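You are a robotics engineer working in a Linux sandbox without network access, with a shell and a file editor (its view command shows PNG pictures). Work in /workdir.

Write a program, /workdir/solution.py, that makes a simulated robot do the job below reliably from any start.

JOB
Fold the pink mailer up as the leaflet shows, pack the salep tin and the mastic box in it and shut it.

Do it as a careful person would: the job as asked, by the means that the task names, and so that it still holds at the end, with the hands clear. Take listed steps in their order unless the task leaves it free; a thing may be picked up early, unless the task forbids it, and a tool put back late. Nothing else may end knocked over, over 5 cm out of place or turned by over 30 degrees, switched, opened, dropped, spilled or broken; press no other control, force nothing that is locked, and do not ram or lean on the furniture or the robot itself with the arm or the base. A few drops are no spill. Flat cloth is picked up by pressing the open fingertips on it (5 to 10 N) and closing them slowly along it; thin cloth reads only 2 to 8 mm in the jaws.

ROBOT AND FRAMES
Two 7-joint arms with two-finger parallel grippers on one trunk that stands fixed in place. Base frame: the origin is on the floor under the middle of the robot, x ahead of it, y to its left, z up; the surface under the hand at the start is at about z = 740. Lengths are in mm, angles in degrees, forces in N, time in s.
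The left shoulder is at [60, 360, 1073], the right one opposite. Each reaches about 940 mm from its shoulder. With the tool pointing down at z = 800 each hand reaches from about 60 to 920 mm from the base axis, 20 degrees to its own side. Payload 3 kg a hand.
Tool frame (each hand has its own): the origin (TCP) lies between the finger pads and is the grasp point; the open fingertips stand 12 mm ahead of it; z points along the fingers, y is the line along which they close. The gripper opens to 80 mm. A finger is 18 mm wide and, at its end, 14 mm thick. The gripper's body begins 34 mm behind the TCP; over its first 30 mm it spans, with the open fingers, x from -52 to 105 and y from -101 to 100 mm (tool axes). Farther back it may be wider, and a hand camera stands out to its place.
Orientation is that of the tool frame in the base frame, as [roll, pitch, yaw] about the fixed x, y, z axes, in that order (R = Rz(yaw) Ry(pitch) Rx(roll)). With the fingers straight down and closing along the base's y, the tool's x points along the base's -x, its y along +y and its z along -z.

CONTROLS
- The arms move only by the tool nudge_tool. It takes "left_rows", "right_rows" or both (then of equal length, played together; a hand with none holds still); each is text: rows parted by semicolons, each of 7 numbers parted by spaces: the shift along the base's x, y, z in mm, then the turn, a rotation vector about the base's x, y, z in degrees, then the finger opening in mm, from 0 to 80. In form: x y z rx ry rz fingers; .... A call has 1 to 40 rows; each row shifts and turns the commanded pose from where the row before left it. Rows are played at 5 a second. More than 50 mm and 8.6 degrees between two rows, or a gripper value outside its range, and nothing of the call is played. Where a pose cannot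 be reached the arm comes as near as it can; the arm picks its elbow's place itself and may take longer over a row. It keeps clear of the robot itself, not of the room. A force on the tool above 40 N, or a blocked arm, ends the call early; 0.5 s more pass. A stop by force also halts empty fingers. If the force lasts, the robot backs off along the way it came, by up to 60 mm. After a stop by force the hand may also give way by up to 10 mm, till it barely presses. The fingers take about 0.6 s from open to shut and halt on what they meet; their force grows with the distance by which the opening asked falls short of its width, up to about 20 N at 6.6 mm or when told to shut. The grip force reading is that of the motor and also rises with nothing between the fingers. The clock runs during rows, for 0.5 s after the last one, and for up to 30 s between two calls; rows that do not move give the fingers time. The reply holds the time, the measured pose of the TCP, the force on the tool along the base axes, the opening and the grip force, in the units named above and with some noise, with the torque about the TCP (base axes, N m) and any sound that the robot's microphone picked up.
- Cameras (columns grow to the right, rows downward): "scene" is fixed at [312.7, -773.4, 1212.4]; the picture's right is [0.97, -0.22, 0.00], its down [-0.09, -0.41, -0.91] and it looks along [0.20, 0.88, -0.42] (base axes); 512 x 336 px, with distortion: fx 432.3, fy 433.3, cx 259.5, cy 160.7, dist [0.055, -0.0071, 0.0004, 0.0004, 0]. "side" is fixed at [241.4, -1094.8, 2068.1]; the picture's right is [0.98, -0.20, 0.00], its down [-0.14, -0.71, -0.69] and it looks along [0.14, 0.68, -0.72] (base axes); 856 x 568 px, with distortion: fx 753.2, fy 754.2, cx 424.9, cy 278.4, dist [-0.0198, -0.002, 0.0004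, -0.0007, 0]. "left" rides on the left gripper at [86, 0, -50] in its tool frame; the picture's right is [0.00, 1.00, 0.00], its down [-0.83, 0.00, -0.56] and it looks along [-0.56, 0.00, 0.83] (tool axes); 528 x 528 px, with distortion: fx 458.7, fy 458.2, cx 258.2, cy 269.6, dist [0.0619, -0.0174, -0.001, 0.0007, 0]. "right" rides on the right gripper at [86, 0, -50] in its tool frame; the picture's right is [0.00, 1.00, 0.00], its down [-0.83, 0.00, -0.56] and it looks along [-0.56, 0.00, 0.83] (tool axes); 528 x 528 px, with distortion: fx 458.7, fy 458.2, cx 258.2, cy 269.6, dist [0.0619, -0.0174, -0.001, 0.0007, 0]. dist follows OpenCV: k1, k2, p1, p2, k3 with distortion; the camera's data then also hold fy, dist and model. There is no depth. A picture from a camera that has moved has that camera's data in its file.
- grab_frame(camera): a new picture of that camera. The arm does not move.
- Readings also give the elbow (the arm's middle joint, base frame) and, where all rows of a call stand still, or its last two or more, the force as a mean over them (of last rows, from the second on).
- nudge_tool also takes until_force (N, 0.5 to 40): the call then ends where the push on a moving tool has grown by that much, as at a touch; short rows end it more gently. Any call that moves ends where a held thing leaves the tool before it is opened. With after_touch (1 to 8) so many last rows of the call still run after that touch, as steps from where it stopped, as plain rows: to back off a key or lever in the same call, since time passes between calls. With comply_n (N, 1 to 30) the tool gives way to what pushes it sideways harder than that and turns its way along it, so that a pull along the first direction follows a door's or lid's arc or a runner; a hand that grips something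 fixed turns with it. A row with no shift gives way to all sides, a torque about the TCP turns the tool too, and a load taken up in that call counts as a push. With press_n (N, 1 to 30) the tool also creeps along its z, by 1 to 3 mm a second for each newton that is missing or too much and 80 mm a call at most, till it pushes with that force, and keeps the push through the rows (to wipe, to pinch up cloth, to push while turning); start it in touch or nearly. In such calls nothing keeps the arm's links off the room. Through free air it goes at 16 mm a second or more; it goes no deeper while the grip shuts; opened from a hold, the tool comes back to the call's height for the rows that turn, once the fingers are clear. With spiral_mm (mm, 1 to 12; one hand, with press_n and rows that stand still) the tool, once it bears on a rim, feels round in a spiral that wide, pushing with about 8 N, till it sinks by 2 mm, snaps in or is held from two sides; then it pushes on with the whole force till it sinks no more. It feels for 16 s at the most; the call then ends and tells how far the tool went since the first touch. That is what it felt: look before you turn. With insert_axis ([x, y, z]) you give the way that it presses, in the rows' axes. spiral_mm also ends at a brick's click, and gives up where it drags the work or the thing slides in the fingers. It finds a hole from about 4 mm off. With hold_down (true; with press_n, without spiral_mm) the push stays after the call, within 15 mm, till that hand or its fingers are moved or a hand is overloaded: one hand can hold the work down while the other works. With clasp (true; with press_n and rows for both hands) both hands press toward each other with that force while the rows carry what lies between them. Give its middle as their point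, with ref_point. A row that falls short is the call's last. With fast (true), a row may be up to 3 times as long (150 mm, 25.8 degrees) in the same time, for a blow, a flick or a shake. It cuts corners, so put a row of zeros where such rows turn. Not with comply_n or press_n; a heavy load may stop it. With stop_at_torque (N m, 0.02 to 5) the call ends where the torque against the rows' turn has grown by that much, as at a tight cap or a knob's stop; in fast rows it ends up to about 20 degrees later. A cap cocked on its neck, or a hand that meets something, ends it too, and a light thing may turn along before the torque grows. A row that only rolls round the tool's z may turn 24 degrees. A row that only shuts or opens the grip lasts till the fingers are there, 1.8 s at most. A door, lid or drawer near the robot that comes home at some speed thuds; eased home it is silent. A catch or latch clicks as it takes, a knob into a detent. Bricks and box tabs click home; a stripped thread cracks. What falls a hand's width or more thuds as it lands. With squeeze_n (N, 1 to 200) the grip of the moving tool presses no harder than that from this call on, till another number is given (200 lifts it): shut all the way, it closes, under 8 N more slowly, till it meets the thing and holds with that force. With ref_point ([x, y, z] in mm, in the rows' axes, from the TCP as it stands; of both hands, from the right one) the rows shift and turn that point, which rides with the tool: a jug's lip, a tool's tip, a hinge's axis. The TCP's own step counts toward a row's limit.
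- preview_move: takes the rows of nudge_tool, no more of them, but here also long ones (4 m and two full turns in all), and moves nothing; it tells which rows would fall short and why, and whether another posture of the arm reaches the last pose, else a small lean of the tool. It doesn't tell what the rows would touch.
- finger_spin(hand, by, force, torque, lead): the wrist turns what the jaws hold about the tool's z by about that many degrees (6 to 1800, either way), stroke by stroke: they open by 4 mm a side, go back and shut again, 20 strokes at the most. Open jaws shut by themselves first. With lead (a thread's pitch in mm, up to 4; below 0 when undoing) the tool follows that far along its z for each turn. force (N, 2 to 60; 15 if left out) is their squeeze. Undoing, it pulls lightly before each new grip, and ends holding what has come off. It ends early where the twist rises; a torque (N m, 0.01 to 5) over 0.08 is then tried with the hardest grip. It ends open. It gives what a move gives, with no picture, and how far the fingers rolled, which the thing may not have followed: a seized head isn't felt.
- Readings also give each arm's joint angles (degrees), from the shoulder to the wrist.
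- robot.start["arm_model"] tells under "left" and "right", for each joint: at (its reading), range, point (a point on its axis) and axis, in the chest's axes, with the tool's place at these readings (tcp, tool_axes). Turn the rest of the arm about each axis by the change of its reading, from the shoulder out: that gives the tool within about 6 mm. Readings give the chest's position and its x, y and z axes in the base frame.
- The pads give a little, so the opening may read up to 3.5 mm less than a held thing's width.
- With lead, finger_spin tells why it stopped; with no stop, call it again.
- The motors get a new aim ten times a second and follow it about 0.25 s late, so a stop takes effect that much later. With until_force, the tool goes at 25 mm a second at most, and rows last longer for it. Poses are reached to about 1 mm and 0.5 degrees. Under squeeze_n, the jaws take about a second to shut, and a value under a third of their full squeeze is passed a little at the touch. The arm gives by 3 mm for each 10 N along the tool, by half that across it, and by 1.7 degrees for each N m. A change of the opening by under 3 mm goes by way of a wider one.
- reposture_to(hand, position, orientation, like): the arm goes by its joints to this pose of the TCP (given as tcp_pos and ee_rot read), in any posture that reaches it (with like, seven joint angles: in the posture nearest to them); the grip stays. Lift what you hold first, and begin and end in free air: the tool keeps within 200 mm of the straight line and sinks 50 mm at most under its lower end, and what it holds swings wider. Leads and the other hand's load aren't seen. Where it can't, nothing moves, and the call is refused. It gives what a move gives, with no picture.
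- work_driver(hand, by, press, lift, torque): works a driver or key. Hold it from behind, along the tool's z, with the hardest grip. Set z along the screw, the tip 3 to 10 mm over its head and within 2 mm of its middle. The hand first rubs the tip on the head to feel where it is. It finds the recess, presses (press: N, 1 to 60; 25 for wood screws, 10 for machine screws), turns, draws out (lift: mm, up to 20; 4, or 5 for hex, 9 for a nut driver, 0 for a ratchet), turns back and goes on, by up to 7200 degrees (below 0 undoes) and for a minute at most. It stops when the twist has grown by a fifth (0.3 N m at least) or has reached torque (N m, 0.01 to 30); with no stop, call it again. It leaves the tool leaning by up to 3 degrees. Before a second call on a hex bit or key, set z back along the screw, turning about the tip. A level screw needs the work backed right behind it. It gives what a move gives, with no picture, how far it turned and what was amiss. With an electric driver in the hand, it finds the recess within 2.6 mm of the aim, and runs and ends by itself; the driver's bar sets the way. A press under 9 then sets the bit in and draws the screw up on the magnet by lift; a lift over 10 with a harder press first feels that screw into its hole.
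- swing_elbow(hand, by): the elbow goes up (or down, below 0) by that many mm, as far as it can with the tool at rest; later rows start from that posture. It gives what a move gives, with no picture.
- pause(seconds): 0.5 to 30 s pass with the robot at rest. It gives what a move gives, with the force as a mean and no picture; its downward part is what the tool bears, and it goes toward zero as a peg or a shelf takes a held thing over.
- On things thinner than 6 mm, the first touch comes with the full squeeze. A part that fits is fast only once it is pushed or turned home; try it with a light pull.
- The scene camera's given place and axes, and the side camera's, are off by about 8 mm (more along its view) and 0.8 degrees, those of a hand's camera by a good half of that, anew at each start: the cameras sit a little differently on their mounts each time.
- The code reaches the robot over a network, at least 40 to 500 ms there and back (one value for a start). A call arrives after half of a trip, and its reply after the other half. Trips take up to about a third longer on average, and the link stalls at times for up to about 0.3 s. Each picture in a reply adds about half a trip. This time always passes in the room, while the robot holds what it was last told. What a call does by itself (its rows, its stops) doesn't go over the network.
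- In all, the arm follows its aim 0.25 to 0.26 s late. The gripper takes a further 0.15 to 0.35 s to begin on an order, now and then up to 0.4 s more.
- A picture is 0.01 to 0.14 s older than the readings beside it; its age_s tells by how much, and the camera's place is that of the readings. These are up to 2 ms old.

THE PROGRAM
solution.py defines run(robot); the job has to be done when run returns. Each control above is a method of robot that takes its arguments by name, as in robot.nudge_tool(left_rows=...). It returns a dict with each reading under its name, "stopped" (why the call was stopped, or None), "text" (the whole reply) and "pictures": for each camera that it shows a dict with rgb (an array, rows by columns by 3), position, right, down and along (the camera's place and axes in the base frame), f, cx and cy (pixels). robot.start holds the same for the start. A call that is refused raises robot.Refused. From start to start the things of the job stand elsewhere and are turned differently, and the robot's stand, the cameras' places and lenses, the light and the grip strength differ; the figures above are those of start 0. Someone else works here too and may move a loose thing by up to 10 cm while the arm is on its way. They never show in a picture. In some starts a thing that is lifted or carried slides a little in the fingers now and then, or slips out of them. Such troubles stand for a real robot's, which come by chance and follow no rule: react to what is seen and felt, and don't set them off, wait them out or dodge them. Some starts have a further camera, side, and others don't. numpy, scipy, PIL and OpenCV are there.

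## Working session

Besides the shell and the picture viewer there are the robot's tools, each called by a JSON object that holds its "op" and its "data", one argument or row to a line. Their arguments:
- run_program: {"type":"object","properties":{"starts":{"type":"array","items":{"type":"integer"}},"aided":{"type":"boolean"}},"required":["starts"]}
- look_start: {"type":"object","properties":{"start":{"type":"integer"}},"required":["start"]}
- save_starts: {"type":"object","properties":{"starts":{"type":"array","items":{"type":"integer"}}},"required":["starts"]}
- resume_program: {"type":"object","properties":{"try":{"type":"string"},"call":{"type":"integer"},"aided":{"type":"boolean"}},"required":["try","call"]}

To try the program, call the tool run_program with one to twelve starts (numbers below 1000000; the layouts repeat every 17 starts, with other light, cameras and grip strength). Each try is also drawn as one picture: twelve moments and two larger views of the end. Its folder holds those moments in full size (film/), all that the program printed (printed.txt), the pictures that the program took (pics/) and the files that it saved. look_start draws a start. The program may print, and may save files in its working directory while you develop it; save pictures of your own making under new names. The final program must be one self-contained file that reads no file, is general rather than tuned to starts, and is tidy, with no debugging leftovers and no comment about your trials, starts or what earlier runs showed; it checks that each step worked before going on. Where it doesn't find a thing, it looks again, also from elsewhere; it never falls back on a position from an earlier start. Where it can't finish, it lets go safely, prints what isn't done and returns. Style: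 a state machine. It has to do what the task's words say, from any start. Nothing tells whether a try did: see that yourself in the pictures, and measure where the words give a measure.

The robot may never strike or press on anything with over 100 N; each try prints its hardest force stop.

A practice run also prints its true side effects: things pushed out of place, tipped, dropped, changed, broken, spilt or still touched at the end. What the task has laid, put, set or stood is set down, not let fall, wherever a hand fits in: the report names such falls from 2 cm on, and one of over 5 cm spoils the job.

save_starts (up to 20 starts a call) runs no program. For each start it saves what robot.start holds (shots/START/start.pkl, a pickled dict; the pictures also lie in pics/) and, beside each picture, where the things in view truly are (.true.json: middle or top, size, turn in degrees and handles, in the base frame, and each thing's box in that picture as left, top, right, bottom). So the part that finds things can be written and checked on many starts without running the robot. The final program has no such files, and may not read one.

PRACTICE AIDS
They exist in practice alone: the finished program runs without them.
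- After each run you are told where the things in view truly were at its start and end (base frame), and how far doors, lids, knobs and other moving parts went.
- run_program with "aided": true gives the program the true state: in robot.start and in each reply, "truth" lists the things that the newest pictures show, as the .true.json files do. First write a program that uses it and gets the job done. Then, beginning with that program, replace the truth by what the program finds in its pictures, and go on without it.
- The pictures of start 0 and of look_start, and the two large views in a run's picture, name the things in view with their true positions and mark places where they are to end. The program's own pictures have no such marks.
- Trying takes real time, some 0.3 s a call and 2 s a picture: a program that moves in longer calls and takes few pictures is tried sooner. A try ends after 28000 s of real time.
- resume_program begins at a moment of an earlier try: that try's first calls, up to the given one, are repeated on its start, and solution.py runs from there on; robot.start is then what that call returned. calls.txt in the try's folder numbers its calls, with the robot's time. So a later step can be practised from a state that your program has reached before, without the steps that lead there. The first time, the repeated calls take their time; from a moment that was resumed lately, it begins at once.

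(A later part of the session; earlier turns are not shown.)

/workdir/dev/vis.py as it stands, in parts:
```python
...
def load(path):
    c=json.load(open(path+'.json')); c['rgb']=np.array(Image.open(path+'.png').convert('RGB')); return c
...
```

```bash
cd /workdir; cat a.sh; cat dev/dbg.py; cat dev/aid.py; cat dev/y1.py; cat dev/data.py dev/ev.py dev/v2.py; cat dd.sh l.sh m.py
```

```text
#!/bin/bash
# a.sh files: program with the development hooks
cd /workdir; cat src/*.py dev/dbg.py dev/aid.py "$@" > solution.py; python3 -m py_compile solution.py
# ---- development only
import inspect, time
fm = lambda v: '['+' '.join('%.1f' % x for x in v)+']'
SHORT = {'front wall':'F','back wall':'B','lid':'LID','tuck flap':'T','left front ear':'lfe','right front ear':'rfe','left back ear':'lbe','right back ear':'rbe',
 'left outer wall':'lo','left wall top':'lt','left inner wall':'li','right outer wall':'ro','right wall top':'rt','right inner wall':'ri','left lid wing':'lw','right lid wing':'rw'}
class Spy:
    def __init__(s, robot):
        s.robot = robot; s.start = robot.start; s.Refused = robot.Refused; s.n = 0; s.tr = {}; s.seen = {}; s.moved = -1; s.take(robot.start); s.tag = ''; s.fake = type(robot).__name__ == 'Fake'
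    def log(s, *a):
        if type(s.robot).__name__ == 'Fake': print(*a)
        else:
            with open('log.txt', 'a') as f: print(*a, file=f)
    def take(s, r):
        s.fresh = set()
        for t in r.get('truth', []): s.tr[t['name']] = t; s.fresh.add(t['name']); s.seen[t['name']] = s.n
    def frame(s):
        m = s.tr['pink mailer']; yaw = m['yaw']
        ax = [t['axis'] for n, t in s.tr.items() if not s.fake and n in s.fresh and n.endswith(('front wall', 'back wall', 'outer wall'))]
        if ax: yaw += np.mean([0]+[(np.degrees(np.arctan2(a[1], a[0]))-yaw+45) % 90-45 for a in ax])
        return Frame(m['centre'][0], m['centre'][1], yaw)
    def expect(s, G=None, **angles):
        if type(s.robot).__name__ == "Fake": s.robot.expect(G, angles); s.take(s.robot.reply())
    def angle(s, k):
        return [s.tr.get('pink mailer '+n, {'now': 72})['now'] for n, v in SHORT.items() if v == k][0]
    def ang(s):
        m = s.tr.get('pink mailer')
        if not m: return ''
        return ' '.join('%s=%.0f' % (v, s.tr['pink mailer '+k]['now']) for k, v in SHORT.items() if 'pink mailer '+k in s.fresh and abs(s.tr['pink mailer '+k]['now']) >= 1) + \
          ' | m %d %d %d y%d t%s' % (*m.get('centre'), m.get('yaw'), m.get('tilt'))
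    def __getattr__(s, name):
        def call(**kw):
            r = getattr(s.robot, name)(**kw); s.n += 1; s.take(r); out = []
            if name != 'grab_frame': s.moved = s.n-2
            fr = [f for f in inspect.stack(0)[1:] if f.function not in ('move', 'go', 'press', 'call', 'both', '<lambda>', '<listcomp>', 'grip', 'wait', 'picture')][0]
            F = s.frame() if 'pink mailer' in s.tr else Frame(0, 0, 0)
            for h in ('left', 'right'):
                if h+'_rows' in kw or kw.get('hand') == h:
                    out.append('%s%s f%s g%.1f' % (h[0].upper(), fm(F.local(np.array(r[h+'_tcp_pos']))), fm(Frame(0,0,-F.yaw).along(*r[h+'_force'])), r[h+'_opening']))
            snd = [l[:170] for l in r['text'].split('\n') if not l.startswith(('left_', 'right_', 'chest', 'clock', 'stops so far')) and "joints allow" not in l] if name != 'grab_frame' else [kw['camera']]
            s.log('#%d %s:%d%s t=%.0f %s | %s %s' % (s.n, fr.function, fr.lineno, s.tag, r.get('clock', 0), ' '.join(out), s.ang(), ' / '.join(snd))); s.tag = ''
            if 'left_joint angles' in r and type(s.robot).__name__ != 'Fake':
                with open('q.txt', 'a') as f: print(s.n, *[v for h in ('left', 'right') for v in (*r[h+'_joint angles'], r[h+'_opening'])], file=f)
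            return r
        return call
# ---- development only: truth instead of eyes
import pickle
KEYS = {'F': 'front', 'B': 'back', 'LID': 'lid', 'T': 'tuck'}
for _k, _s in (('l', LEFT), ('r', RIGHT)):
    KEYS.update({_k+'fe': ('front ear', _s), _k+'be': ('back ear', _s), _k+'o': ('outer', _s), _k+'t': ('top', _s), _k+'i': ('inner', _s), _k+'w': ('wing', _s)})
if 'Eyes' not in globals():
    class Thing:
        def __init__(s, name, width=0): s.name = name; s.width = width; s.frame = None; s.floor = 0; s.angles = {k: 0. for k in KEYS.values()}; s.loose = {}; s.hints = {}
        @property
        def side(s): return LEFT if s.frame.y > 0 else RIGHT
        def expect(s, loose, hints={}): s.loose = dict(loose); s.hints = dict(hints)
        flat_corners = [(sx*x, y) for sx in (1, -1) for x, y in ((137, -114), (211, -39), (211, 39), (137, 96), (126, 164), (126, 201), (66, 270), (0, 275), (0, -114), (70, -114))]
    make_mailer = lambda: Thing('pink mailer'); make_tin = lambda: Thing('salep tin', 56); make_mastic = lambda: Thing('mastic box', 50)
    class Eyes: pass
class TrueEyes:
    def __init__(s, spy, job): s.spy = spy; s.job = job; s.n = 0
    def view(s, side, picture, pose, other):
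        return dict(side=side, picture=picture, pose=(pose.p, pose.az, pose.lean, pose.tilt), other=(other.p, other.az, other.lean, other.tilt), truth=[s.spy.tr[n] for n in s.spy.fresh], call=s.spy.n, reply={k: v for k, v in s.job.arms.reply.items() if k.startswith(('left_', 'right_'))})
    def note(s, kind, thing, views):
        if s.spy.fake: return
        f = thing.frame; s.n += 1
        fn = [q.function for q in inspect.stack(0)[2:] if q.function not in ('<listcomp>', 'look', '<lambda>')][0]
        rec = dict(kind=kind, step=fn, thing=thing.name, frame=f and (f.x, f.y, f.yaw), floor=thing.floor, angles=dict(thing.angles), loose=thing.loose, hints=thing.hints, truth=dict(s.spy.tr),
                   views=[{**v, 'picture': {k: w for k, w in v['picture'].items() if k != 'rgb'}} for v in views])
        with open('looks.pkl', 'ab') as o: pickle.dump(rec, o)
    def set(s, thing):
        spy = s.spy
        if thing.name != 'pink mailer':
            if thing.name not in spy.fresh and thing.frame and not spy.fake: spy.log('not seen', thing.name)
            if thing.name not in spy.tr: return False
            if spy.fake and thing.frame: return True
            t = spy.tr[thing.name]; thing.frame = Frame(t['centre'][0], t['centre'][1], t['yaw'])
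            if s.job.mailer.frame: spy.log(thing.name, fm(s.job.box.local(np.array(t['centre']))), '%.1f' % wrap(t['yaw']-s.job.box.yaw), t.get('tilt'))
            return True
        thing.angles.update(thing.hints); thing.angles.update(thing.loose); thing.loose = {}; thing.hints = {}
        if spy.fake:
            thing.frame = thing.frame or spy.frame(); return True
        thing.frame = spy.frame()
        for n, k in SHORT.items():
            if spy.seen.get('pink mailer '+n, -9) > spy.moved: thing.angles[KEYS[k]] = spy.tr['pink mailer '+n]['now']
        return True
    def find(s, thing, views):
        s.note('find', thing, views)
        return any(t['name'] == thing.name for v in views for t in v['truth']) and s.set(thing)
    def follow(s, thing, views): s.note('follow', thing, views); return s.set(thing)
    def calibrate(s, thing, views): s.note('calibrate', thing, views); return s.set(thing)
def aided_job(robot):
    spy = Spy(robot); job = Job(spy); job.eyes = TrueEyes(spy, job)
    if spy.fake: robot.job = job
    return spy, job
def resumed(robot, lead, holder=None, **angles):
    spy, job = aided_job(robot); job.lead = lead; job.flat_place = Frame(570, 0, 0)
    base = dict(F=86, B=84, LID=-17, T=50, **{k+n: 90 for k in 'lr' for n in ('fe', 'be', 'o', 't', 'i', 'w')})
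    job.mailer.angles.update({KEYS[k]: v for k, v in {**base, **angles}.items()})
    job.eyes.set(job.mailer)
    if holder:
        job.arms.holding[holder] = vec(0, 0, -14) + job.box.along(-2*holder, 0); job.arms.bear(holder, job.arms.holding[holder])
    return spy, job
def run(robot):
    spy, job = aided_job(robot); work(job, robot.Refused)
import pickle, numpy as np, glob, os
from PIL import Image
def records(run):
    out=[]
    with open(f'/workdir/runs/{run}/looks.pkl','rb') as f:
        while True:
            try: out.append(pickle.load(f))
            except EOFError: break
    files=sorted((f for f in glob.glob(f'/workdir/runs/{run}/pics/*.png') if not os.path.basename(f).startswith('000_')), key=lambda f:int(os.path.basename(f).split('_')[0]))
    calls=sorted({v['call'] for r in out for v in r['views']})
    if len(files)!=len(calls): print('count differs',run,len(files),len(calls))
    m=dict(zip(calls,files))
    for r in out:
        for v in r['views']:
            v['file']=m.get(v['call'])
            assert v['file'] is None or ('left' if v['side']<0 else 'right') in v['file']
    return out
def rgb(v): return np.array(Image.open(v['file']).convert('RGB'))
def sheet(ims, cols, size, path='/workdir/pics/m.png'):
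    ims=[Image.fromarray(i) for i in ims]; ims=[i.resize((size,int(size*i.size[1]/i.size[0])),Image.LANCZOS) for i in ims]
    h=max(i.size[1] for i in ims); W=Image.new('RGB',(size*cols,h*((len(ims)+cols-1)//cols)))
    for k,i in enumerate(ims): W.paste(i,((k%cols)*size,(k//cols)*h))
    W.save(path)
"""Offline checks of the vision on recorded looks."""
import sys, time; sys.path.insert(0,'/workdir/dev')
from data import *
exec(open('/workdir/src/a_base.py').read()+open('/workdir/src/b_model.py').read())
SHORT = {'front wall':'F','back wall':'B','lid':'LID','tuck flap':'T','left front ear':'lfe','right front ear':'rfe','left back ear':'lbe','right back ear':'rbe',
 'left outer wall':'lo','left wall top':'lt','left inner wall':'li','right outer wall':'ro','right wall top':'rt','right inner wall':'ri','left lid wing':'lw','right lid wing':'rw'}
KEYS = {'F': 'front', 'B': 'back', 'LID': 'lid', 'T': 'tuck'}
for _k, _s in (('l', LEFT), ('r', RIGHT)):
    KEYS.update({_k+'fe': ('front ear', _s), _k+'be': ('back ear', _s), _k+'o': ('outer', _s), _k+'t': ('top', _s), _k+'i': ('inner', _s), _k+'w': ('wing', _s)})
def things(): return {t.name:t for t in (make_mailer(), make_item('salep tin','teal',95,56,3), make_item('mastic box','yellow',80,50))}
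def mkview(eyes, v):
    s=v['side']; hands={s:Pose(*v['pose'],grip=v['reply'][NAME[s]+'_opening']), -s:Pose(*v['other'],grip=v['reply'][NAME[-s]+'_opening'])}
    w=eyes.view(s,{**v['picture'],'rgb':rgb(v)},hands); p=v['picture']
    w.rgb=cv2.undistort(rgb(v),np.array([[p['f'],0,p['cx']],[0,p['fy'],p['cy']],[0,0,1]]),np.array(p['dist'])); return w
def truth(r):
    T={t['name']:t for v in r['views'] for t in v['truth']}; m=T.get(r['thing'])
    if not m: return None, {}
    yaw=m['yaw']; ax=[t['axis'] for n,t in T.items() if r['thing']=='pink mailer' and n.endswith(('front wall','back wall','outer wall'))]
    yaw+=np.mean([0]+[(np.degrees(np.arctan2(a[1],a[0]))-yaw+45)%90-45 for a in ax])
    return Frame(*m['centre'][:2],yaw), {k:T['pink mailer '+n]['now'] for n,k in SHORT.items() if 'pink mailer '+n in T and r['thing']=='pink mailer'}
def draw(thing, view, state=None, z=2, tol=1.5, tag=''):
    state=thing.state if state is None else state
    im=cv2.resize(np.where(view.free[...,None],view.rgb,view.rgb//2+np.uint8([0,0,60])),None,fx=z,fy=z,interpolation=cv2.INTER_CUBIC); e=Edges(thing,state,view,6)
    for p,x,a in zip(e.pixels,e.expected,np.abs(e.miss)<tol):
        if x: cv2.circle(im,tuple(int(round(16*((c+.5)*z-.5))) for c in p),int(12*z),(0,255,0) if a else (0,0,255),-1,cv2.LINE_AA,4)
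    cv2.putText(im,tag,(5,18*z),0,.6*z,(0,0,255),z); return im
exec(open('/workdir/dev/ev.py').read())
run=sys.argv[1]; show=[int(a) for a in sys.argv[2:]]; R=records(run); eyes=Eyes(); T=things(); ims=[]
for i,r in enumerate(R):
    th=T[r['thing']]; V=[mkview(eyes,v) for v in r['views']]; f,ang=truth(r); t=time.time()
    if r['kind']!='find':
        if r['thing']!='pink mailer' or r['step'] in ('turn','raise_back'): th.frame=Frame(*r['frame'])
        th.floor=r['floor']; th.expect(r['loose'],r['hints'])
    eyes.quality=None; ok=getattr(eyes,r['kind'])(th,V); t=time.time()-t
    out='%2d %-11s %-6s %s %-5s %-10s %.1fs'%(i,r['step'],r['thing'][:6],''.join(NAME[v.side][0] for v in V)[:2].ljust(2),ok,eyes.quality and '%d/%d'%eyes.quality[:2],t)
    if f and th.frame:
        d=f.local(th.frame.point(0,0)); out+=' d %5.1f %5.1f %5.1f |'%(d[0],d[1],(th.frame.yaw-f.yaw+90)%180-90)
        out+=' '.join('%s %.0f/%.0f'%(k,th.angles[KEYS[k]],a) for k,a in ang.items() if abs(th.angles[KEYS[k]]-a)>2.5)
    if not show: print(out)
    if i in show: print(out); ims+=[draw(th,v,tag=str(i)) for v in V if th.frame]
    if show and i>=max(show): break
if ims: sheet(ims,min(3,len(ims)),640)
#!/bin/bash
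# dd.sh STARTS: compact dry run
export OMP_NUM_THREADS=1 OPENBLAS_NUM_THREADS=1
printf "%s\n" "$@" | xargs -P2 -I{} sh -c './d.sh {} > /tmp/d{}.txt'
for s in "$@"; do cat /tmp/d$s.txt | grep -v -E " [lr].cam-table 1[0-9]@[0-9]*$" | sed -E 's/:[0-9]+ +/ /; s/@[0-9]+//g' | awk '{k=$0; sub(/^#[0-9]+ /,"",k); if(k!=p) printf "%s | ", $0; p=k} END{print ""}' | cut -c1-${W:-420}; done
#!/bin/bash
# l.sh RUN_START from to
awk -v a=${2:-0} -v b=${3:-9999} '/^#/{n=substr($1,2)+0} n>=a && n<=b' runs/$1*/log.txt | sed -E 's/stopped in row ([0-9]+) \((.)[a-z ]*\): the force on the tool passed.*/STOP row \1 \2/; s/stopped in row ([0-9]+) \((.)[a-z ]*\): the force on the tool changed.*/touch \1/; s/ +/ /g; s/#([0-9]+) ([a-z_]+):[0-9]+ t=[0-9]+/\1 \2/; s/\| \|/|/; s/ 74[12] y/ y/; s/ t0 / /; s/\.[0-9] ?\|/ |/' | cut -c1-${W:-190}
import sys,glob
from PIL import Image
# montage: m.py rundir [cols] [size] [first] [last]
d=sys.argv[1]; cols=int(sys.argv[2]) if len(sys.argv)>2 else 3; sz=int(sys.argv[3]) if len(sys.argv)>3 else 500
fs=[f for f in sorted(glob.glob(glob.glob('runs/'+d+'*')[0]+'/pics/*.png')) if not f.split('/')[-1].startswith('000_')]
a=int(sys.argv[4]) if len(sys.argv)>4 else 0; b=int(sys.argv[5]) if len(sys.argv)>5 else len(fs)
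fs=fs[a:b]; print([f.split('/')[-1] for f in fs])
ims=[Image.open(f).convert('RGB') for f in fs]
ims=[i.resize((sz,int(sz*i.size[1]/i.size[0])),Image.LANCZOS) for i in ims]
h=max(i.size[1] for i in ims)
W=Image.new('RGB',(sz*cols,h*((len(ims)+cols-1)//cols)))
for k,i in enumerate(ims): W.paste(i,((k%cols)*sz,(k//cols)*h))
W.save('pics/m.png')
```

```bash
cd /workdir; grep -l -i "left the tool" runs/*/log.txt runs/*/printed.txt 2>/dev/null; grep -h -i -B3 -A3 "left the tool" runs/*/log.txt runs/*/printed.txt 2>/dev/null | cut -c1-220 | head -60; python3 dev/v2.py 055_start15 | cut -c1-170
```

```text
runs/037_start2/log.txt
runs/047_start9/log.txt
runs/048_start15/log.txt
runs/054_start0/log.txt
runs/054_start4/log.txt
runs/055_start15/log.txt
#15 lift:256 t=36 L[38.3 -104.5 58.8] f[-0.1 -0.5 -0.4] g50.6 | F=14 | m 636 32 741 y173 t0 
#16 lift:257 t=38 L[36.7 -95.6 21.8] f[0.0 -0.4 0.2] g50.6 | F=14 | m 636 32 741 y173 t0 
#17 lift:259 t=40 L[37.4 -91.1 28.7] f[-0.1 -2.9 -1.3] g41.0 | F=21 | m 636 28 742 y174 t0 stopped in row 7 (right hand): the force on the tool passed its limit at 40 N (the readings are from after the stop); the command
#18 lift:260 t=42 L[37.0 -95.8 45.8] f[1.1 -2.3 -1.3] g25.4 | F=30 B=2 | m 636 12 744 y174 t2 stopped in row 7 (left hand): the held thing left the tool; the commanded pose is now the measured one
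#19 lift:261 t=44 L[36.5 -98.5 53.2] f[-2.4 -1.3 -0.9] g5.1 | F=41 B=2 | m 636 8 744 y175 t2 
#20 front_up:274 t=48 R[115.3 350.6 212.3] f[0.0 0.5 0.5] g69.9 | F=36 B=3 | m 633 4 747 y174 t3 
#21 front_up:278 t=53 L[36.3 -103.0 55.1] f[-0.0 -0.6 0.7] g4.8 | F=34 B=4 | m 602 21 747 y-180 t5 
--
#66 tuck:312 t=189 R[-26.6 234.7 86.9] f[1.0 6.6 2.7] g2.6 | F=84 B=12 LID=2 T=59 | m 605 18 741 y-179 t0 
#67 tuck:312 t=191 R[-26.7 226.7 98.0] f[-0.4 13.0 3.7] g3.5 | F=84 B=15 LID=2 T=61 | m 605 19 741 y-179 t0 
#68 tuck:312 t=194 R[-26.5 186.6 128.3] f[-1.5 11.3 7.3] g10.7 | F=84 B=22 LID=9 T=83 | m 605 19 741 y-179 t0 
#69 tuck:312 t=196 R[-24.3 164.2 130.3] f[0.4 1.8 1.7] g0.0 | F=84 B=28 LID=2 T=110 | m 603 33 741 y-178 t0 stopped in row 5 (right hand): the held thing left the tool; the commanded pose is now the measured one
--
#113 side:363 t=528 L[-72.2 -1.6 57.6] f[-0.4 -0.6 2.7] g56.2 | F=82 lfe=90 lbe=97 rbe=-1 lo=90 lt=58 li=53 | m 490 57 741 y-90 t0 
#114 side:362 t=528 R[181.2 -0.1 51.8] f[0.3 0.1 -0.3] g70.0 | F=82 lfe=89 lbe=96 rbe=-1 lo=89 lt=58 li=53 | m 490 57 741 y-90 t0 
#115 side:363 t=531 L[-71.0 -2.6 40.3] f[-0.8 -1.5 1.8] g40.4 | F=82 B=76 lfe=89 lbe=89 rbe=-1 lo=88 lt=49 li=90 | m 490 62 741 y-91 t0 
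#116 side:363 t=533 L[-75.7 -2.7 38.5] f[-0.7 0.1 1.3] g29.5 | F=82 B=76 lfe=89 lbe=89 rbe=-1 lo=89 lt=41 li=109 | m 491 60 742 y-90 t0 stopped in row 6 (left hand): the held thing left the tool; the commanded pose is no
FAILED stopped
--
#1 park:226 t=6 L[62.4 -245.6 46.9] f[-0.2 -0.2 0.9] g80.0 R[59.0 407.5 230.3] f[-0.7 -0.1 -0.1] g79.8 |  | m 599 77 741 y180 t0 
#2 park:226 t=7 L[62.6 -245.1 16.3] f[1.3 -0.1 -0.1] g80.0 |  | m 599 77 741 y180 t0 
#3 park:227 t=9 L[62.3 -245.4 16.4] f[-0.1 -0.0 0.5] g55.5 |  | m 599 77 741 y180 t0 
#4 park:228 t=11 L[2.0 -300.5 63.4] f[-0.4 1.2 -0.4] g0.0 |  | m 599 77 741 y180 t0 stopped in row 7 (left hand): the held thing left the tool; the commanded pose is now the measured one
#5 park:229 t=13 L[-0.5 -302.5 17.8] f[-0.9 0.4 0.0] g80.2 |  | m 599 77 741 y180 t0 
#6 park:229 t=14 L[-0.8 -303.3 137.8] f[0.2 -0.8 -0.9] g80.2 |  | m 599 77 741 y180 t0 
#7 park:226 t=17 L[59.4 -252.6 230.8] f[-0.2 -0.7 0.3] g80.2 R[8.2 314.0 47.7] f[0.8 0.6 -0.3] g79.8 |  | m 599 77 741 y180 t0 
--
#175 leave:406 t=458 R[314.2 -3.3 82.4] f[0.0 0.0 -0.2] g70.2 | F=87 B=85 lfe=90 rfe=85 lbe=90 rbe=83 lo=90 lt=95 li=11 | m 491 -63 741 y-90 t0 
#176 side:463 t=460 L[-70.9 -2.5 40.7] f[-0.3 -0.2 2.8] g39.7 | F=87 B=86 lfe=90 rfe=85 lbe=90 rbe=83 lo=90 lt=98 li=37 | m 491 -59 741 y-90 t0 
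#177 side:463 t=463 L[-75.5 -4.3 33.4] f[-1.3 0.6 2.4] g28.6 | F=87 B=86 lfe=90 rfe=84 lbe=90 rbe=83 lo=90 lt=98 li=55 | m 492 -60 741 y-90 t0 
#178 side:466 t=465 L[-79.4 -4.8 35.5] f[-0.9 -0.9 4.4] g22.5 | F=87 B=86 lfe=90 rfe=84 lbe=90 rbe=83 lo=90 lt=75 li=94 | m 495 -64 741 y-90 t0 stopped in row 4 (left hand): the held thing left the tool; the commanded po
STOPPED stopped in row 4 (left hand): the held thing left the tool; the commanded pose is now the measured one
#179 side:466 t=466 L[-78.9 -6.5 32.3] f[1.4 0.3 0.3] g28.6 | F=87 B=86 lfe=89 rfe=84 lbe=89 rbe=83 lo=89 lt=87 li=78 | m 497 -63 742 y-91 t0 
#180 side:468 t=469 L[-84.0 -6.1 32.4] f[0.6 -1.8 5.3] g13.8 | F=87 B=86 lfe=90 rfe=84 lbe=90 rbe=83 lo=90 lt=74 li=106 | m 498 -63 741 y-90 t0 
#181 side:469 t=471 L[-85.0 -6.1 33.6] f[-0.4 0.6 0.3] g9.4 | F=86 B=86 lfe=90 rfe=84 lbe=90 rbe=83 lo=90 lt=74 li=107 | m 497 -63 742 y-90 t0 
--
#291 pack:482 t=744 R[315.5 5.9 50.4] f[-0.4 0.0 0.2] g79.4 | F=86 B=84 LID=-17 rfe=90 rbe=89 ro=90 rt=88 ri=91 lw=89 rw=87 | m 508 -64 741 y-87 t0 
#292 pack:482 t=746 R[315.5 6.2 20.6] f[0.3 -0.1 -0.2] g79.4 | F=86 B=84 LID=-17 rfe=90 rbe=89 ro=90 rt=88 ri=91 lw=89 rw=87 | m 508 -64 741 y-87 t0 
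#293 pack:482 t=748 R[315.9 6.0 20.6] f[0.2 -0.5 0.2] g48.9 | F=86 B=84 LID=-17 rfe=90 rbe=89 ro=90 rt=88 ri=91 lw=89 rw=87 | m 508 -64 741 y-87 t0 
#294 pack:484 t=751 R[129.8 -27.1 100.9] f[-0.6 -0.4 0.5] g0.1 | F=86 B=84 LID=-17 T=50 rfe=90 rbe=89 lt=89 li=90 ro=90 rt=88 ri=91 rw=87 | m 508 -64 741 y-87 t0 stopped in row 12 (right hand): the held thing left the to
STOPPED stopped in row 12 (right hand): the held thing left the tool; the commanded pose is now the measured one
#295 pack:484 t=753 R[23.0 2.0 50.5] f[1.4 -0.8 0.0] g0.1 | F=86 B=84 LID=-17 rfe=90 rbe=89 lo=90 lt=89 li=90 ro=90 rt=88 ri=91 rw=87 | m 508 -64 741 y-87 t0 
#296 pack:486 t=755 R[22.8 2.2 34.7] f[0.5 -0.1 0.2] g0.1 | F=86 B=84 LID=-17 rfe=90 lbe=89 rbe=89 lo=90 lt=89 li=90 ro=90 rt=88 ri=91 | m 508 -64 741 y-87 t0 
#297 pack:486 t=757 R[22.8 2.2 34.7] f[0.0 0.0 0.0] g56.1 | F=86 B=84 LID=-17 rfe=90 lbe=89 rbe=89 lo=90 lt=89 li=90 ro=90 rt=88 ri=91 | m 508 -64 741 y-87 t0 
--
#223 wing:424 t=545 L[-90.5 59.8 107.4] f[-2.5 1.5 -0.2] g36.3 | LID=2 rfe=90 lbe=90 rbe=90 lo=90 lt=88 li=92 ro=90 rt=87 ri=92 lw=84 | m 494 67 746 y-88 t3 
#224 wing:424 t=548 L[-73.5 58.8 109.3] f[-1.2 -0.5 0.5] g36.2 | LID=1 rfe=90 lbe=90 rbe=90 lo=90 lt=88 li=92 ro=90 rt=87 ri=92 lw=122 | m 495 67 747 y-89 t4 
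#225 wing:426 t=549 L[-64.1 55.4 109.1] f[-2.2 -1.2 -0.9] g36.3 | B=87 LID=-2 rfe=90 lbe=90 rbe=90 lo=90 lt=88 li=92 ro=90 rt=87 ri=92 lw=135 | m 498 67 745 y-91 t2 
#226 wing:426 t=551 L[-66.0 54.7 109.8] f[-0.5 -1.2 0.1] g14.9 | B=87 LID=2 rfe=90 lbe=90 rbe=90 lo=90 lt=88 li=92 ro=90 rt=87 ri=92 lw=154 | m 499 66 744 y-91 t2 stopped in row 3 (left hand): the held thing left the too
STOPPED stopped in row 3 (left hand): the held thing left the tool; the commanded pose is now the measured one
#227 bear:253 t=553 R[100.3 -29.7 67.0] f[1.0 -2.4 9.9] g0.0 | B=87 rfe=90 lbe=90 rbe=90 lo=90 lt=88 li=92 ro=90 rt=87 ri=92 lw=149 | m 499 66 744 y-91 t1 
#228 bear:253 t=555 R[100.0 -29.6 67.0] f[1.1 -0.9 12.6] g0.0 | LID=2 rfe=90 lbe=90 rbe=90 lo=90 lt=88 li=92 ro=90 rt=87 ri=92 lw=157 | m 499 66 743 y-91 t1 
#229 wing:426 t=561 L[-65.3 54.4 109.0] f[-1.8 0.9 0.9] g15.9 | LID=2 rfe=90 lbe=90 rbe=90 lo=90 lt=88 li=92 ro=90 rt=87 ri=92 lw=155 | m 499 66 742 y-91 t0 
--
#235 let_go:261 t=508 R[311.9 -0.9 81.3] f[-0.8 0.2 0.7] g69.9 | F=86 B=86 lfe=89 rfe=85 lbe=89 rbe=83 lo=89 lt=98 li=9 | m 530 -63 741 y-90 t0 
#236 roll_in:726 t=510 L[-69.8 -2.0 41.0] f[1.0 0.2 1.7] g42.4 | F=86 B=86 lfe=89 rfe=84 lbe=89 rbe=83 lo=89 lt=98 li=35 | m 530 -57 741 y-90 t0 
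#237 roll_in:726 t=512 L[-76.5 -1.9 33.6] f[1.4 -1.0 2.0] g28.3 | F=86 B=86 lfe=89 rfe=84 lbe=89 rbe=83 lo=89 lt=98 li=57 | m 529 -59 741 y-91 t0 
#238 latch:735 t=514 L[-78.3 -3.3 34.4] f[-0.6 -0.3 -0.5] g28.5 | F=86 B=86 lfe=89 rfe=84 lbe=89 rbe=83 lo=89 lt=80 li=84 | m 533 -61 742 y-91 t0 stopped in row 4 (left hand): the held thing left the tool; the commanded 
#239 latch:735 t=515 L[-79.3 -2.6 34.1] f[0.3 -0.3 1.0] g27.7 | F=86 B=86 lfe=89 rfe=84 lbe=89 rbe=83 lo=89 lt=84 li=81 | m 533 -63 741 y-90 t0 
#240 latch:737 t=517 L[-84.8 -2.7 33.7] f[-1.1 -0.6 3.8] g13.0 | F=86 B=86 lfe=90 rfe=84 lbe=90 rbe=83 lo=90 lt=67 li=113 | m 534 -62 742 y-89 t0 
 0 seek        pink m lr True  722/770    2.9s d   0.8   2.5  -0.1 |
 1 seek        salep  lr True  77/105     0.2s d  -3.2   3.8  -0.9 |
 2 seek        mastic lr True  125/128    0.2s d  -2.7   4.6  -0.9 |
 3 pick        salep  l  True  72/72      0.1s d   3.9   2.7  -0.1 |
 4 pick        salep  l  True  72/72      0.1s d   2.3   2.7  -0.2 |
 5 pick        mastic r  True  63/64      0.1s d  -8.9  -1.8  -0.5 |
 6 pick        mastic r  True  60/64      0.1s d  -8.4  -1.8  -0.9 |
 7 turn        pink m lr True  647/678    0.6s d   0.6   2.3   0.1 |
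 8 calibrate   pink m lr True  1690/1739  2.2s d  -0.3   0.4   0.1 |
 9 lift_flap   pink m lr True  649/657    0.7s d  -0.0   0.7   0.5 |
10 fold_front  pink m lr True  719/768    0.6s d  -0.3   0.6   0.4 |
11 lift_flap   pink m lr True  735/758    1.3s d  -0.6  -0.1   0.1 |
12 bend_tuck   pink m lr True  691/750    1.3s d  -0.0   0.5   0.2 |
13 raise_back  pink m r  True  261/268    1.0s d   0.0   1.2   0.6 |
14 crease_back pink m r  True  281/304    0.5s d  -0.0   1.4   0.3 |
15 fold_ears   pink m r  True  314/328    1.1s d  -0.1   0.8   0.4 |
16 get_ready   pink m lr True  654/683    0.7s d  -0.0   0.3   0.4 |
17 get_ready   pink m l  True  259/275    0.4s d  -0.0   0.5   0.5 |T 4/1
18 fold_ears   pink m l  True  291/299    1.2s d   0.6   0.6   0.6 |T 4/1
19 fold_side   pink m lr True  599/631    1.7s d   0.8   0.6   0.5 |T 4/1 rfe 87/84 rbe 86/83 lt 90/84
20 get_ready   pink m r  True  298/301    0.5s d  -0.2   1.5   0.5 |T 5/1 rfe 87/84 lt 90/84
21 fold_side   pink m lr True  567/588    1.5s d   0.9   1.2   0.6 |T 5/1 lt 90/83 rt 90/87 ri 96/92
22 get_ready   pink m r  True  252/261    0.5s d   0.1   1.0   0.1 |T 5/1 lt 90/83 ri 96/92
23 fold_wing   pink m r  True  256/270    1.0s d  -0.0   1.4   0.5 |T 5/1 lt 90/83 ri 96/92 rw 94/90
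24 get_ready   pink m lr True  544/571    0.8s d   0.3   1.4   0.6 |T 4/1 lt 90/83 rt 89/87 ri 96/92 rw 93/90
25 get_ready   pink m l  True  232/239    0.5s d  -0.1   0.4   0.7 |T 5/1 rt 89/87 ri 96/92 rw 92/90
26 fold_wing   pink m l  True  245/259    1.0s d   0.3   0.4   0.6 |T 4/1 rt 89/87 ri 96/92 lw 95/90
27 fold_tuck   pink m lr True  578/606    1.6s d   1.0   0.8   0.5 |lt 90/83 rt 90/87 ri 96/92 lw 93/90 rw 92/89
28 pick        salep  l  True  72/72      0.0s d   1.9   0.6   0.4 |
29 pick        salep  l  True  72/72      0.1s d   2.3   0.2   0.6 |
30 stow        pink m r  True  286/300    0.6s d   0.7   1.5   0.3 |lt 90/83 rt 90/87 lw 93/90 rw 92/89
31 stow        salep  l  True  22/22      0.1s d   0.0   0.2   0.1 |
32 pack        pink m lr True  576/603    0.8s d   0.9   1.0   0.4 |lt 90/83 rt 90/87 ri 96/92 lw 93/90 rw 92/89
33 pack        salep  lr False 65/144     0.1s d  -1.4   2.1  -0.3 |
34 pick        mastic r  True  64/64      0.1s d  -2.9   0.1   0.2 |
35 pick        mastic r  True  64/64      0.1s d  -2.8   0.6   0.3 |
36 stow        pink m l  True  293/307    0.5s d   1.0   1.2   0.5 |lt 90/83 rt 90/87 ri 96/92 rw 92/89
37 stow        mastic r  True  17/17      0.1s d  -2.5   1.2   0.2 |
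38 pack        pink m lr True  577/603    0.7s d   1.0   1.2   0.5 |lt 90/83 rt 90/87 ri 96/92 lw 93/90 rw 93/89
39 pack        mastic lr False 63/128     0.1s d  -0.2  -0.0  -0.3 |
40 get_ready   pink m r  True  254/265    0.5s d   0.1   1.4   0.3 |lt 90/83 rt 90/87 ri 96/92 lw 93/90 rw 92/89
41 lower_lid   pink m r  True  284/298    0.9s d   0.2   0.8   0.3 |lt 90/83 ri 96/93 lw 93/90 rw 92/89
42 shut_lid    pink m r  True  275/297    0.9s d   0.7   0.8   0.6 |LID 93/97 T 68/81 lt 90/83 ri 96/93 lw 93/90 rw 92/89
43 inspect     pink m lr True  598/636    0.8s d   0.6   0.5   0.6 |lt 90/83 rt 90/86 ri 96/93 lw 93/90 rw 92/89
```

```bash
cd /workdir; cat d.sh; ls dev; cat dev/v6.py; sed -n 1,200p dev/fake.py 2>/dev/null | head -150
```

```text
#!/bin/bash
for s in "$@"; do echo "== $s"; python3 dry2.py $s 2>&1 | grep -E "GAP|UNREACH|fast|\.j[0-9]|table|Error|line |Could|mailer is|\.[a-z0-9]+-[A-Za-z]+ " | sed 's/t=.*| m [^y]*y[-0-9]* t[^ ]*/ /' | cut -c1-200; done
aid.py
core.py
data.py
dbg.py
e1.py
e2.py
e3.py
e4.py
e5.py
e6.py
e7.py
e8.py
e8b.py
e9.py
ev.py
j1.py
j2.py
j3.py
j4.py
job.py
k.py
lib.py
model.py
s1.py
s2.py
s3.py
search.py
v1.py
v2.py
v3.py
v4.py
v5.py
v6.py
vis.py
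x1.py
x2.py
x3.py
x4.py
x5.py
x6.py
y1.py
y2.py
exec(open('/workdir/dev/ev.py').read())
for run in ('055_start15','055_start4','055_start2','055_start13'):
  R=records(run); r=[r for r in R if r['kind']=='calibrate'][0]; f,_=truth(r)
  for mode in ('plain','focal','arm','both'):
    eyes=Eyes(); m=things()['pink mailer']; m.frame=Frame(f.x+5,f.y-4,f.yaw+2)
    V=[mkview(eyes,v) for v in r['views']]; eyes.calibrate(m,V); state=m.state
    for v in V: v.f0=v.focal.copy(); v.c0=v.centre.copy(); del v.__dict__['free']; v.maps={}
    values=vec(*state[:3],*eyes.offsets[-1],*eyes.offsets[1],*[0]*9); prior=values.copy(); prior[3:]=0
    e=1e-3; spread=vec(30,30,30,*[1,1,1,6,6,6]*2,*([2,5,5]*2 if mode in ('focal','both') else [e]*6),*([5,5,1] if mode in ('arm','both') else [e]*3))
    def cam(v,values):
        k=(v.side+1)//2; v.focal=v.f0*(1+values[15+3*k]/100); v.centre=v.c0+values[16+3*k:18+3*k]
        A,p=v.mounted(values[3+6*k:9+6*k]); Q=rotation(vec(0,0,1),v.side*values[23]/2); c=vec(*state[:2],0)
        return Q@A,c+Q@(p-c)+v.side*vec(*values[21:23],0)/2
    for reach in (4,3,2,2,2):
        E=[Edges(m,state,v,reach) for v in V]
        def misses(values):
            state[:3]=values[:3]; pl=m.placed(state); return np.concatenate([e.misses(pl,cam(e.view,values)) for e in E])
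        for _ in range(2): values=least_squares_step(misses,values,prior,spread)
        res=misses(values)
        for v in V: v.axes,v.position=cam(v,values)
    print(run,'%-5s'%mode,'n',len(res),'mad %.3f'%np.mean(np.abs(res)),np.round(values[:3]-[f.x,f.y,f.yaw],2),np.round(values[3:15],1),np.round(values[15:],2))
```

```bash
cd /workdir; ls runs/054_start0; cat dry2.py | head -170; python3 - <<'E'
import json,glob
for s in range(17):
    T={}
    for f in glob.glob(f'/workdir/shots/{s}/pics/*.true.json'):
        d=json.load(open(f)); d=d if isinstance(d,list) else d.get('things',d)
        for t in d: T[t['name']]=t
    print(s,[(n[:6],[round(c) for c in (t.get('centre') or t.get('top'))[:2]],t.get('yaw')) for n,t in T.items() if not n.startswith('pink mailer ')])
E
```

```text
calls.txt
film
film.png
log.txt
pics
printed.txt
q.txt
solution.py
"""dry2.py START: plays solution.py on a kinematic stand-in and reports clearances."""
import sys, pickle, json, copy; sys.path.insert(0,'dev')
from model import *
from model import _PTS
EDGES=[240,380,450,305,300,354,293,293,390,300,293,307,248,280,430,353,396]
class Refused(Exception): pass
NS={}
class Fake:
    Refused=Refused
    def __init__(s,n):
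        s.start=pickle.load(open('shots/%d/start.pkl'%n,'rb')); s.edge=EDGES[n]; s.t=0; s.trace=[]; s.n=0
        T={t['name']:t for c in ('scene','side') for t in json.load(open('shots/%d/pics/000_%s.true.json'%(n,c)))['things'] if t['name'] in('pink mailer','salep tin','mastic box')}
        s.truth=list(T.values()); s.start['truth']=s.truth
        s.P={h:[np.array(s.start[h+'_tcp_pos'],float),Rot.from_euler('xyz',s.start[h+'_ee_rot'],degrees=True),s.start[h+'_opening']] for h in ARMS}
        s.q={h:np.radians(s.start[h+'_joint angles']) for h in ARMS}
    def reply(s,txt=''):
        r=dict(clock=s.t,stopped=None,text=txt,truth=s.truth,pictures=s.start['pictures'])
        for h,(p,R,g) in s.P.items():
            r.update({h+'_tcp_pos':p.tolist(),h+'_ee_rot':R.as_euler('xyz',degrees=True).tolist(),h+'_opening':g,h+'_force':[0,0,30],h+'_grip_force':0,h+'_wrist_torque':[0,0,0],h+'_joint angles':np.degrees(s.q[h]).tolist()})
        return r
    def reposture_to(s,hand,position,orientation,like):
        R=Rot.from_euler('xyz',orientation,degrees=True); s.P[hand]=[np.array(position),R,s.P[hand][2]]; s.n+=1
        s.q[hand]=ARMS[hand].near(np.radians(like),np.array(position),R.as_matrix()); return s.reply()
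    def grab_frame(s,camera): s.n+=1; return s.reply()
    def pause(s,seconds): s.n+=1; s.t+=seconds; return s.reply()
    def nudge_tool(s,**kw):
        rows={h:np.array([[float(v) for v in r.split()] for r in kw[h+'_rows'].split(';')]) for h in ARMS if h+'_rows' in kw}
        n=len(next(iter(rows.values()))); assert n<=40; worst={}; s.n+=1
        def note(k,v,txt):
            if k not in worst or v<worst[k][0]: worst[k]=(v,txt)
        m=s.job.mailer; K=NS['KEYS']; pts=[]
        if m.frame:
            o=np.array([m.frame.x,m.frame.y,740.]); Q=Rot.from_euler('z',m.frame.yaw,degrees=True)
            for A in (m.angles,{**m.angles,**m.hints,**m.loose}):
                pts.append({k:o+Q.apply(_PTS[k]@R.T+t) for k,(R,t) in fold({k:A[v] for k,v in K.items()}).items()})
        for i in range(n):
            for h,R in rows.items():
                assert np.linalg.norm(R[i,:3])<=50.01 and np.linalg.norm(R[i,3:6])<=8.6 and 0<=R[i,6]<=80, R[i]
                for k in range(3):
                    s.P[h]=[s.P[h][0]+R[i,:3]/3,Rot.from_rotvec(R[i,3:6]/3,degrees=True)*s.P[h][1],R[i,6]]
                    q=ARMS[h].step(s.q[h],s.P[h][0],s.P[h][1].as_matrix()); dq=np.degrees(np.abs(q-s.q[h]).max())*3; s.q[h]=q
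                    if dq>25: note(h+'v',-dq,'%s.fast %.0f@%d'%(h[0],dq,i))
                    if abs(np.degrees(q[5]))<12: note(h+'s',abs(q[5]),'%s.j6=%.0f@%d'%(h[0],np.degrees(q[5]),i))
            if i%3 and i<n-1: continue
            H={h:Hand(h,*s.P[h],s.q[h],True) for h in ARMS}
            d=hand_gap(H['left'],H['right'])
            if d[0]<(5 if 'hub' in d[1]+d[2] else 12): note('gap',d[0],'GAP %.0f %s/%s@%d'%(*d,i))
            for h in rows:
                a=H[h]; mg=np.degrees(np.minimum(a.q-ARMS[h].rng[:,0],ARMS[h].rng[:,1]-a.q))
                if a.ep>1 or a.er>.5: note(h+'u',-a.ep,'UNREACH %s %.0f %.0f@%d'%(h[0],a.ep,a.er,i))
                if mg.min()<5: note(h+'j',mg.min(),'%s.j%d=%.0f@%d'%(h[0],mg.argmin()+1,np.degrees(a.q[mg.argmin()]),i))
                lo=a.lowest(s.edge)
                if lo[0]<10: note(h+'t',lo[0],'%s.%s-table %.0f@%d'%(h[0],lo[1],lo[0],i))
                for k in (pts[0] if pts else ()):
                    D=[a.part_dist(p[k]) for p in pts]
                    for part in D[0]:
                        d=max(x[part] for x in D)
                        if part not in('tip','shank') and d-1.5<5: note(h+k,d,'%s.%s-%s %.0f@%d'%(h[0],part,k,d-1.5,i))
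                for it in (s.job.tin,s.job.mastic):
                    if it.frame:
                        P=np.array([it.frame.point(x,y,17) for x in np.linspace(-47,47,7) for y in (-28,0,28)])
                        for part,d in a.part_dist(P).items():
                            if part not in('tip','shank') and d<6: note(h+it.name,d,'%s.%s-ITEM %.0f@%d'%(h[0],part,d,i))
        s.t+=n*.2+.8
        return s.reply('; '.join(v[1] for v in worst.values()))
exec(compile(open('solution.py').read(),'solution.py','exec'),NS)
NS['require']=lambda *a:None; NS['Arms'].bear=lambda *a,**k:None; NS['Job'].crease_wall=lambda *a:None
NS['run'](Fake(int(sys.argv[1])))
0 [('pink m', [422, 156], -135.0), ('salep ', [363, 364], -112.0), ('mastic', [492, -273], 178.0)]
1 [('pink m', [657, -51], -161.0), ('salep ', [603, 325], -173.0), ('mastic', [484, -397], 33.0)]
2 [('pink m', [635, 32], 173.0), ('salep ', [743, 387], 138.0), ('mastic', [591, -413], -172.0)]
3 [('pink m', [558, -9], -119.0), ('salep ', [528, 354], 127.0), ('mastic', [531, -325], -71.0)]
4 [('pink m', [564, 6], -46.0), ('salep ', [504, 283], -65.0), ('mastic', [443, -236], 41.0)]
5 [('pink m', [547, -9], -127.0), ('salep ', [637, 335], 74.0), ('mastic', [562, -356], 74.0)]
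6 [('pink m', [534, -22], 150.0), ('salep ', [535, 218], 93.0), ('mastic', [455, -439], 58.0)]
7 [('pink m', [586, 116], -126.0), ('salep ', [474, 420], 127.0), ('mastic', [498, -180], 18.0)]
8 [('pink m', [636, -12], 10.0), ('salep ', [531, 414], -121.0), ('mastic', [541, -232], -79.0)]
9 [('pink m', [505, -98], -55.0), ('salep ', [405, 304], -161.0), ('mastic', [366, -429], 97.0)]
10 [('pink m', [575, 128], -163.0), ('salep ', [505, 453], -89.0), ('mastic', [412, -145], 135.0)]
11 [('pink m', [477, 75], -31.0), ('salep ', [445, 422], -39.0), ('mastic', [396, -109], -28.0)]
12 [('pink m', [462, -149], -94.0), ('salep ', [428, 313], -166.0), ('mastic', [364, -468], -57.0)]
13 [('pink m', [570, 213], -97.0), ('salep ', [495, 503], -112.0), ('mastic', [473, -193], -170.0)]
14 [('pink m', [600, -2], 30.0), ('salep ', [677, 289], 65.0), ('mastic', [685, -333], 76.0)]
15 [('pink m', [599, 77], 180.0), ('salep ', [537, 322], 17.0), ('mastic', [590, -238], 162.0)]
16 [('pink m', [585, 81], -91.0), ('salep ', [654, 350], 132.0), ('mastic', [658, -283], -135.0)]
```

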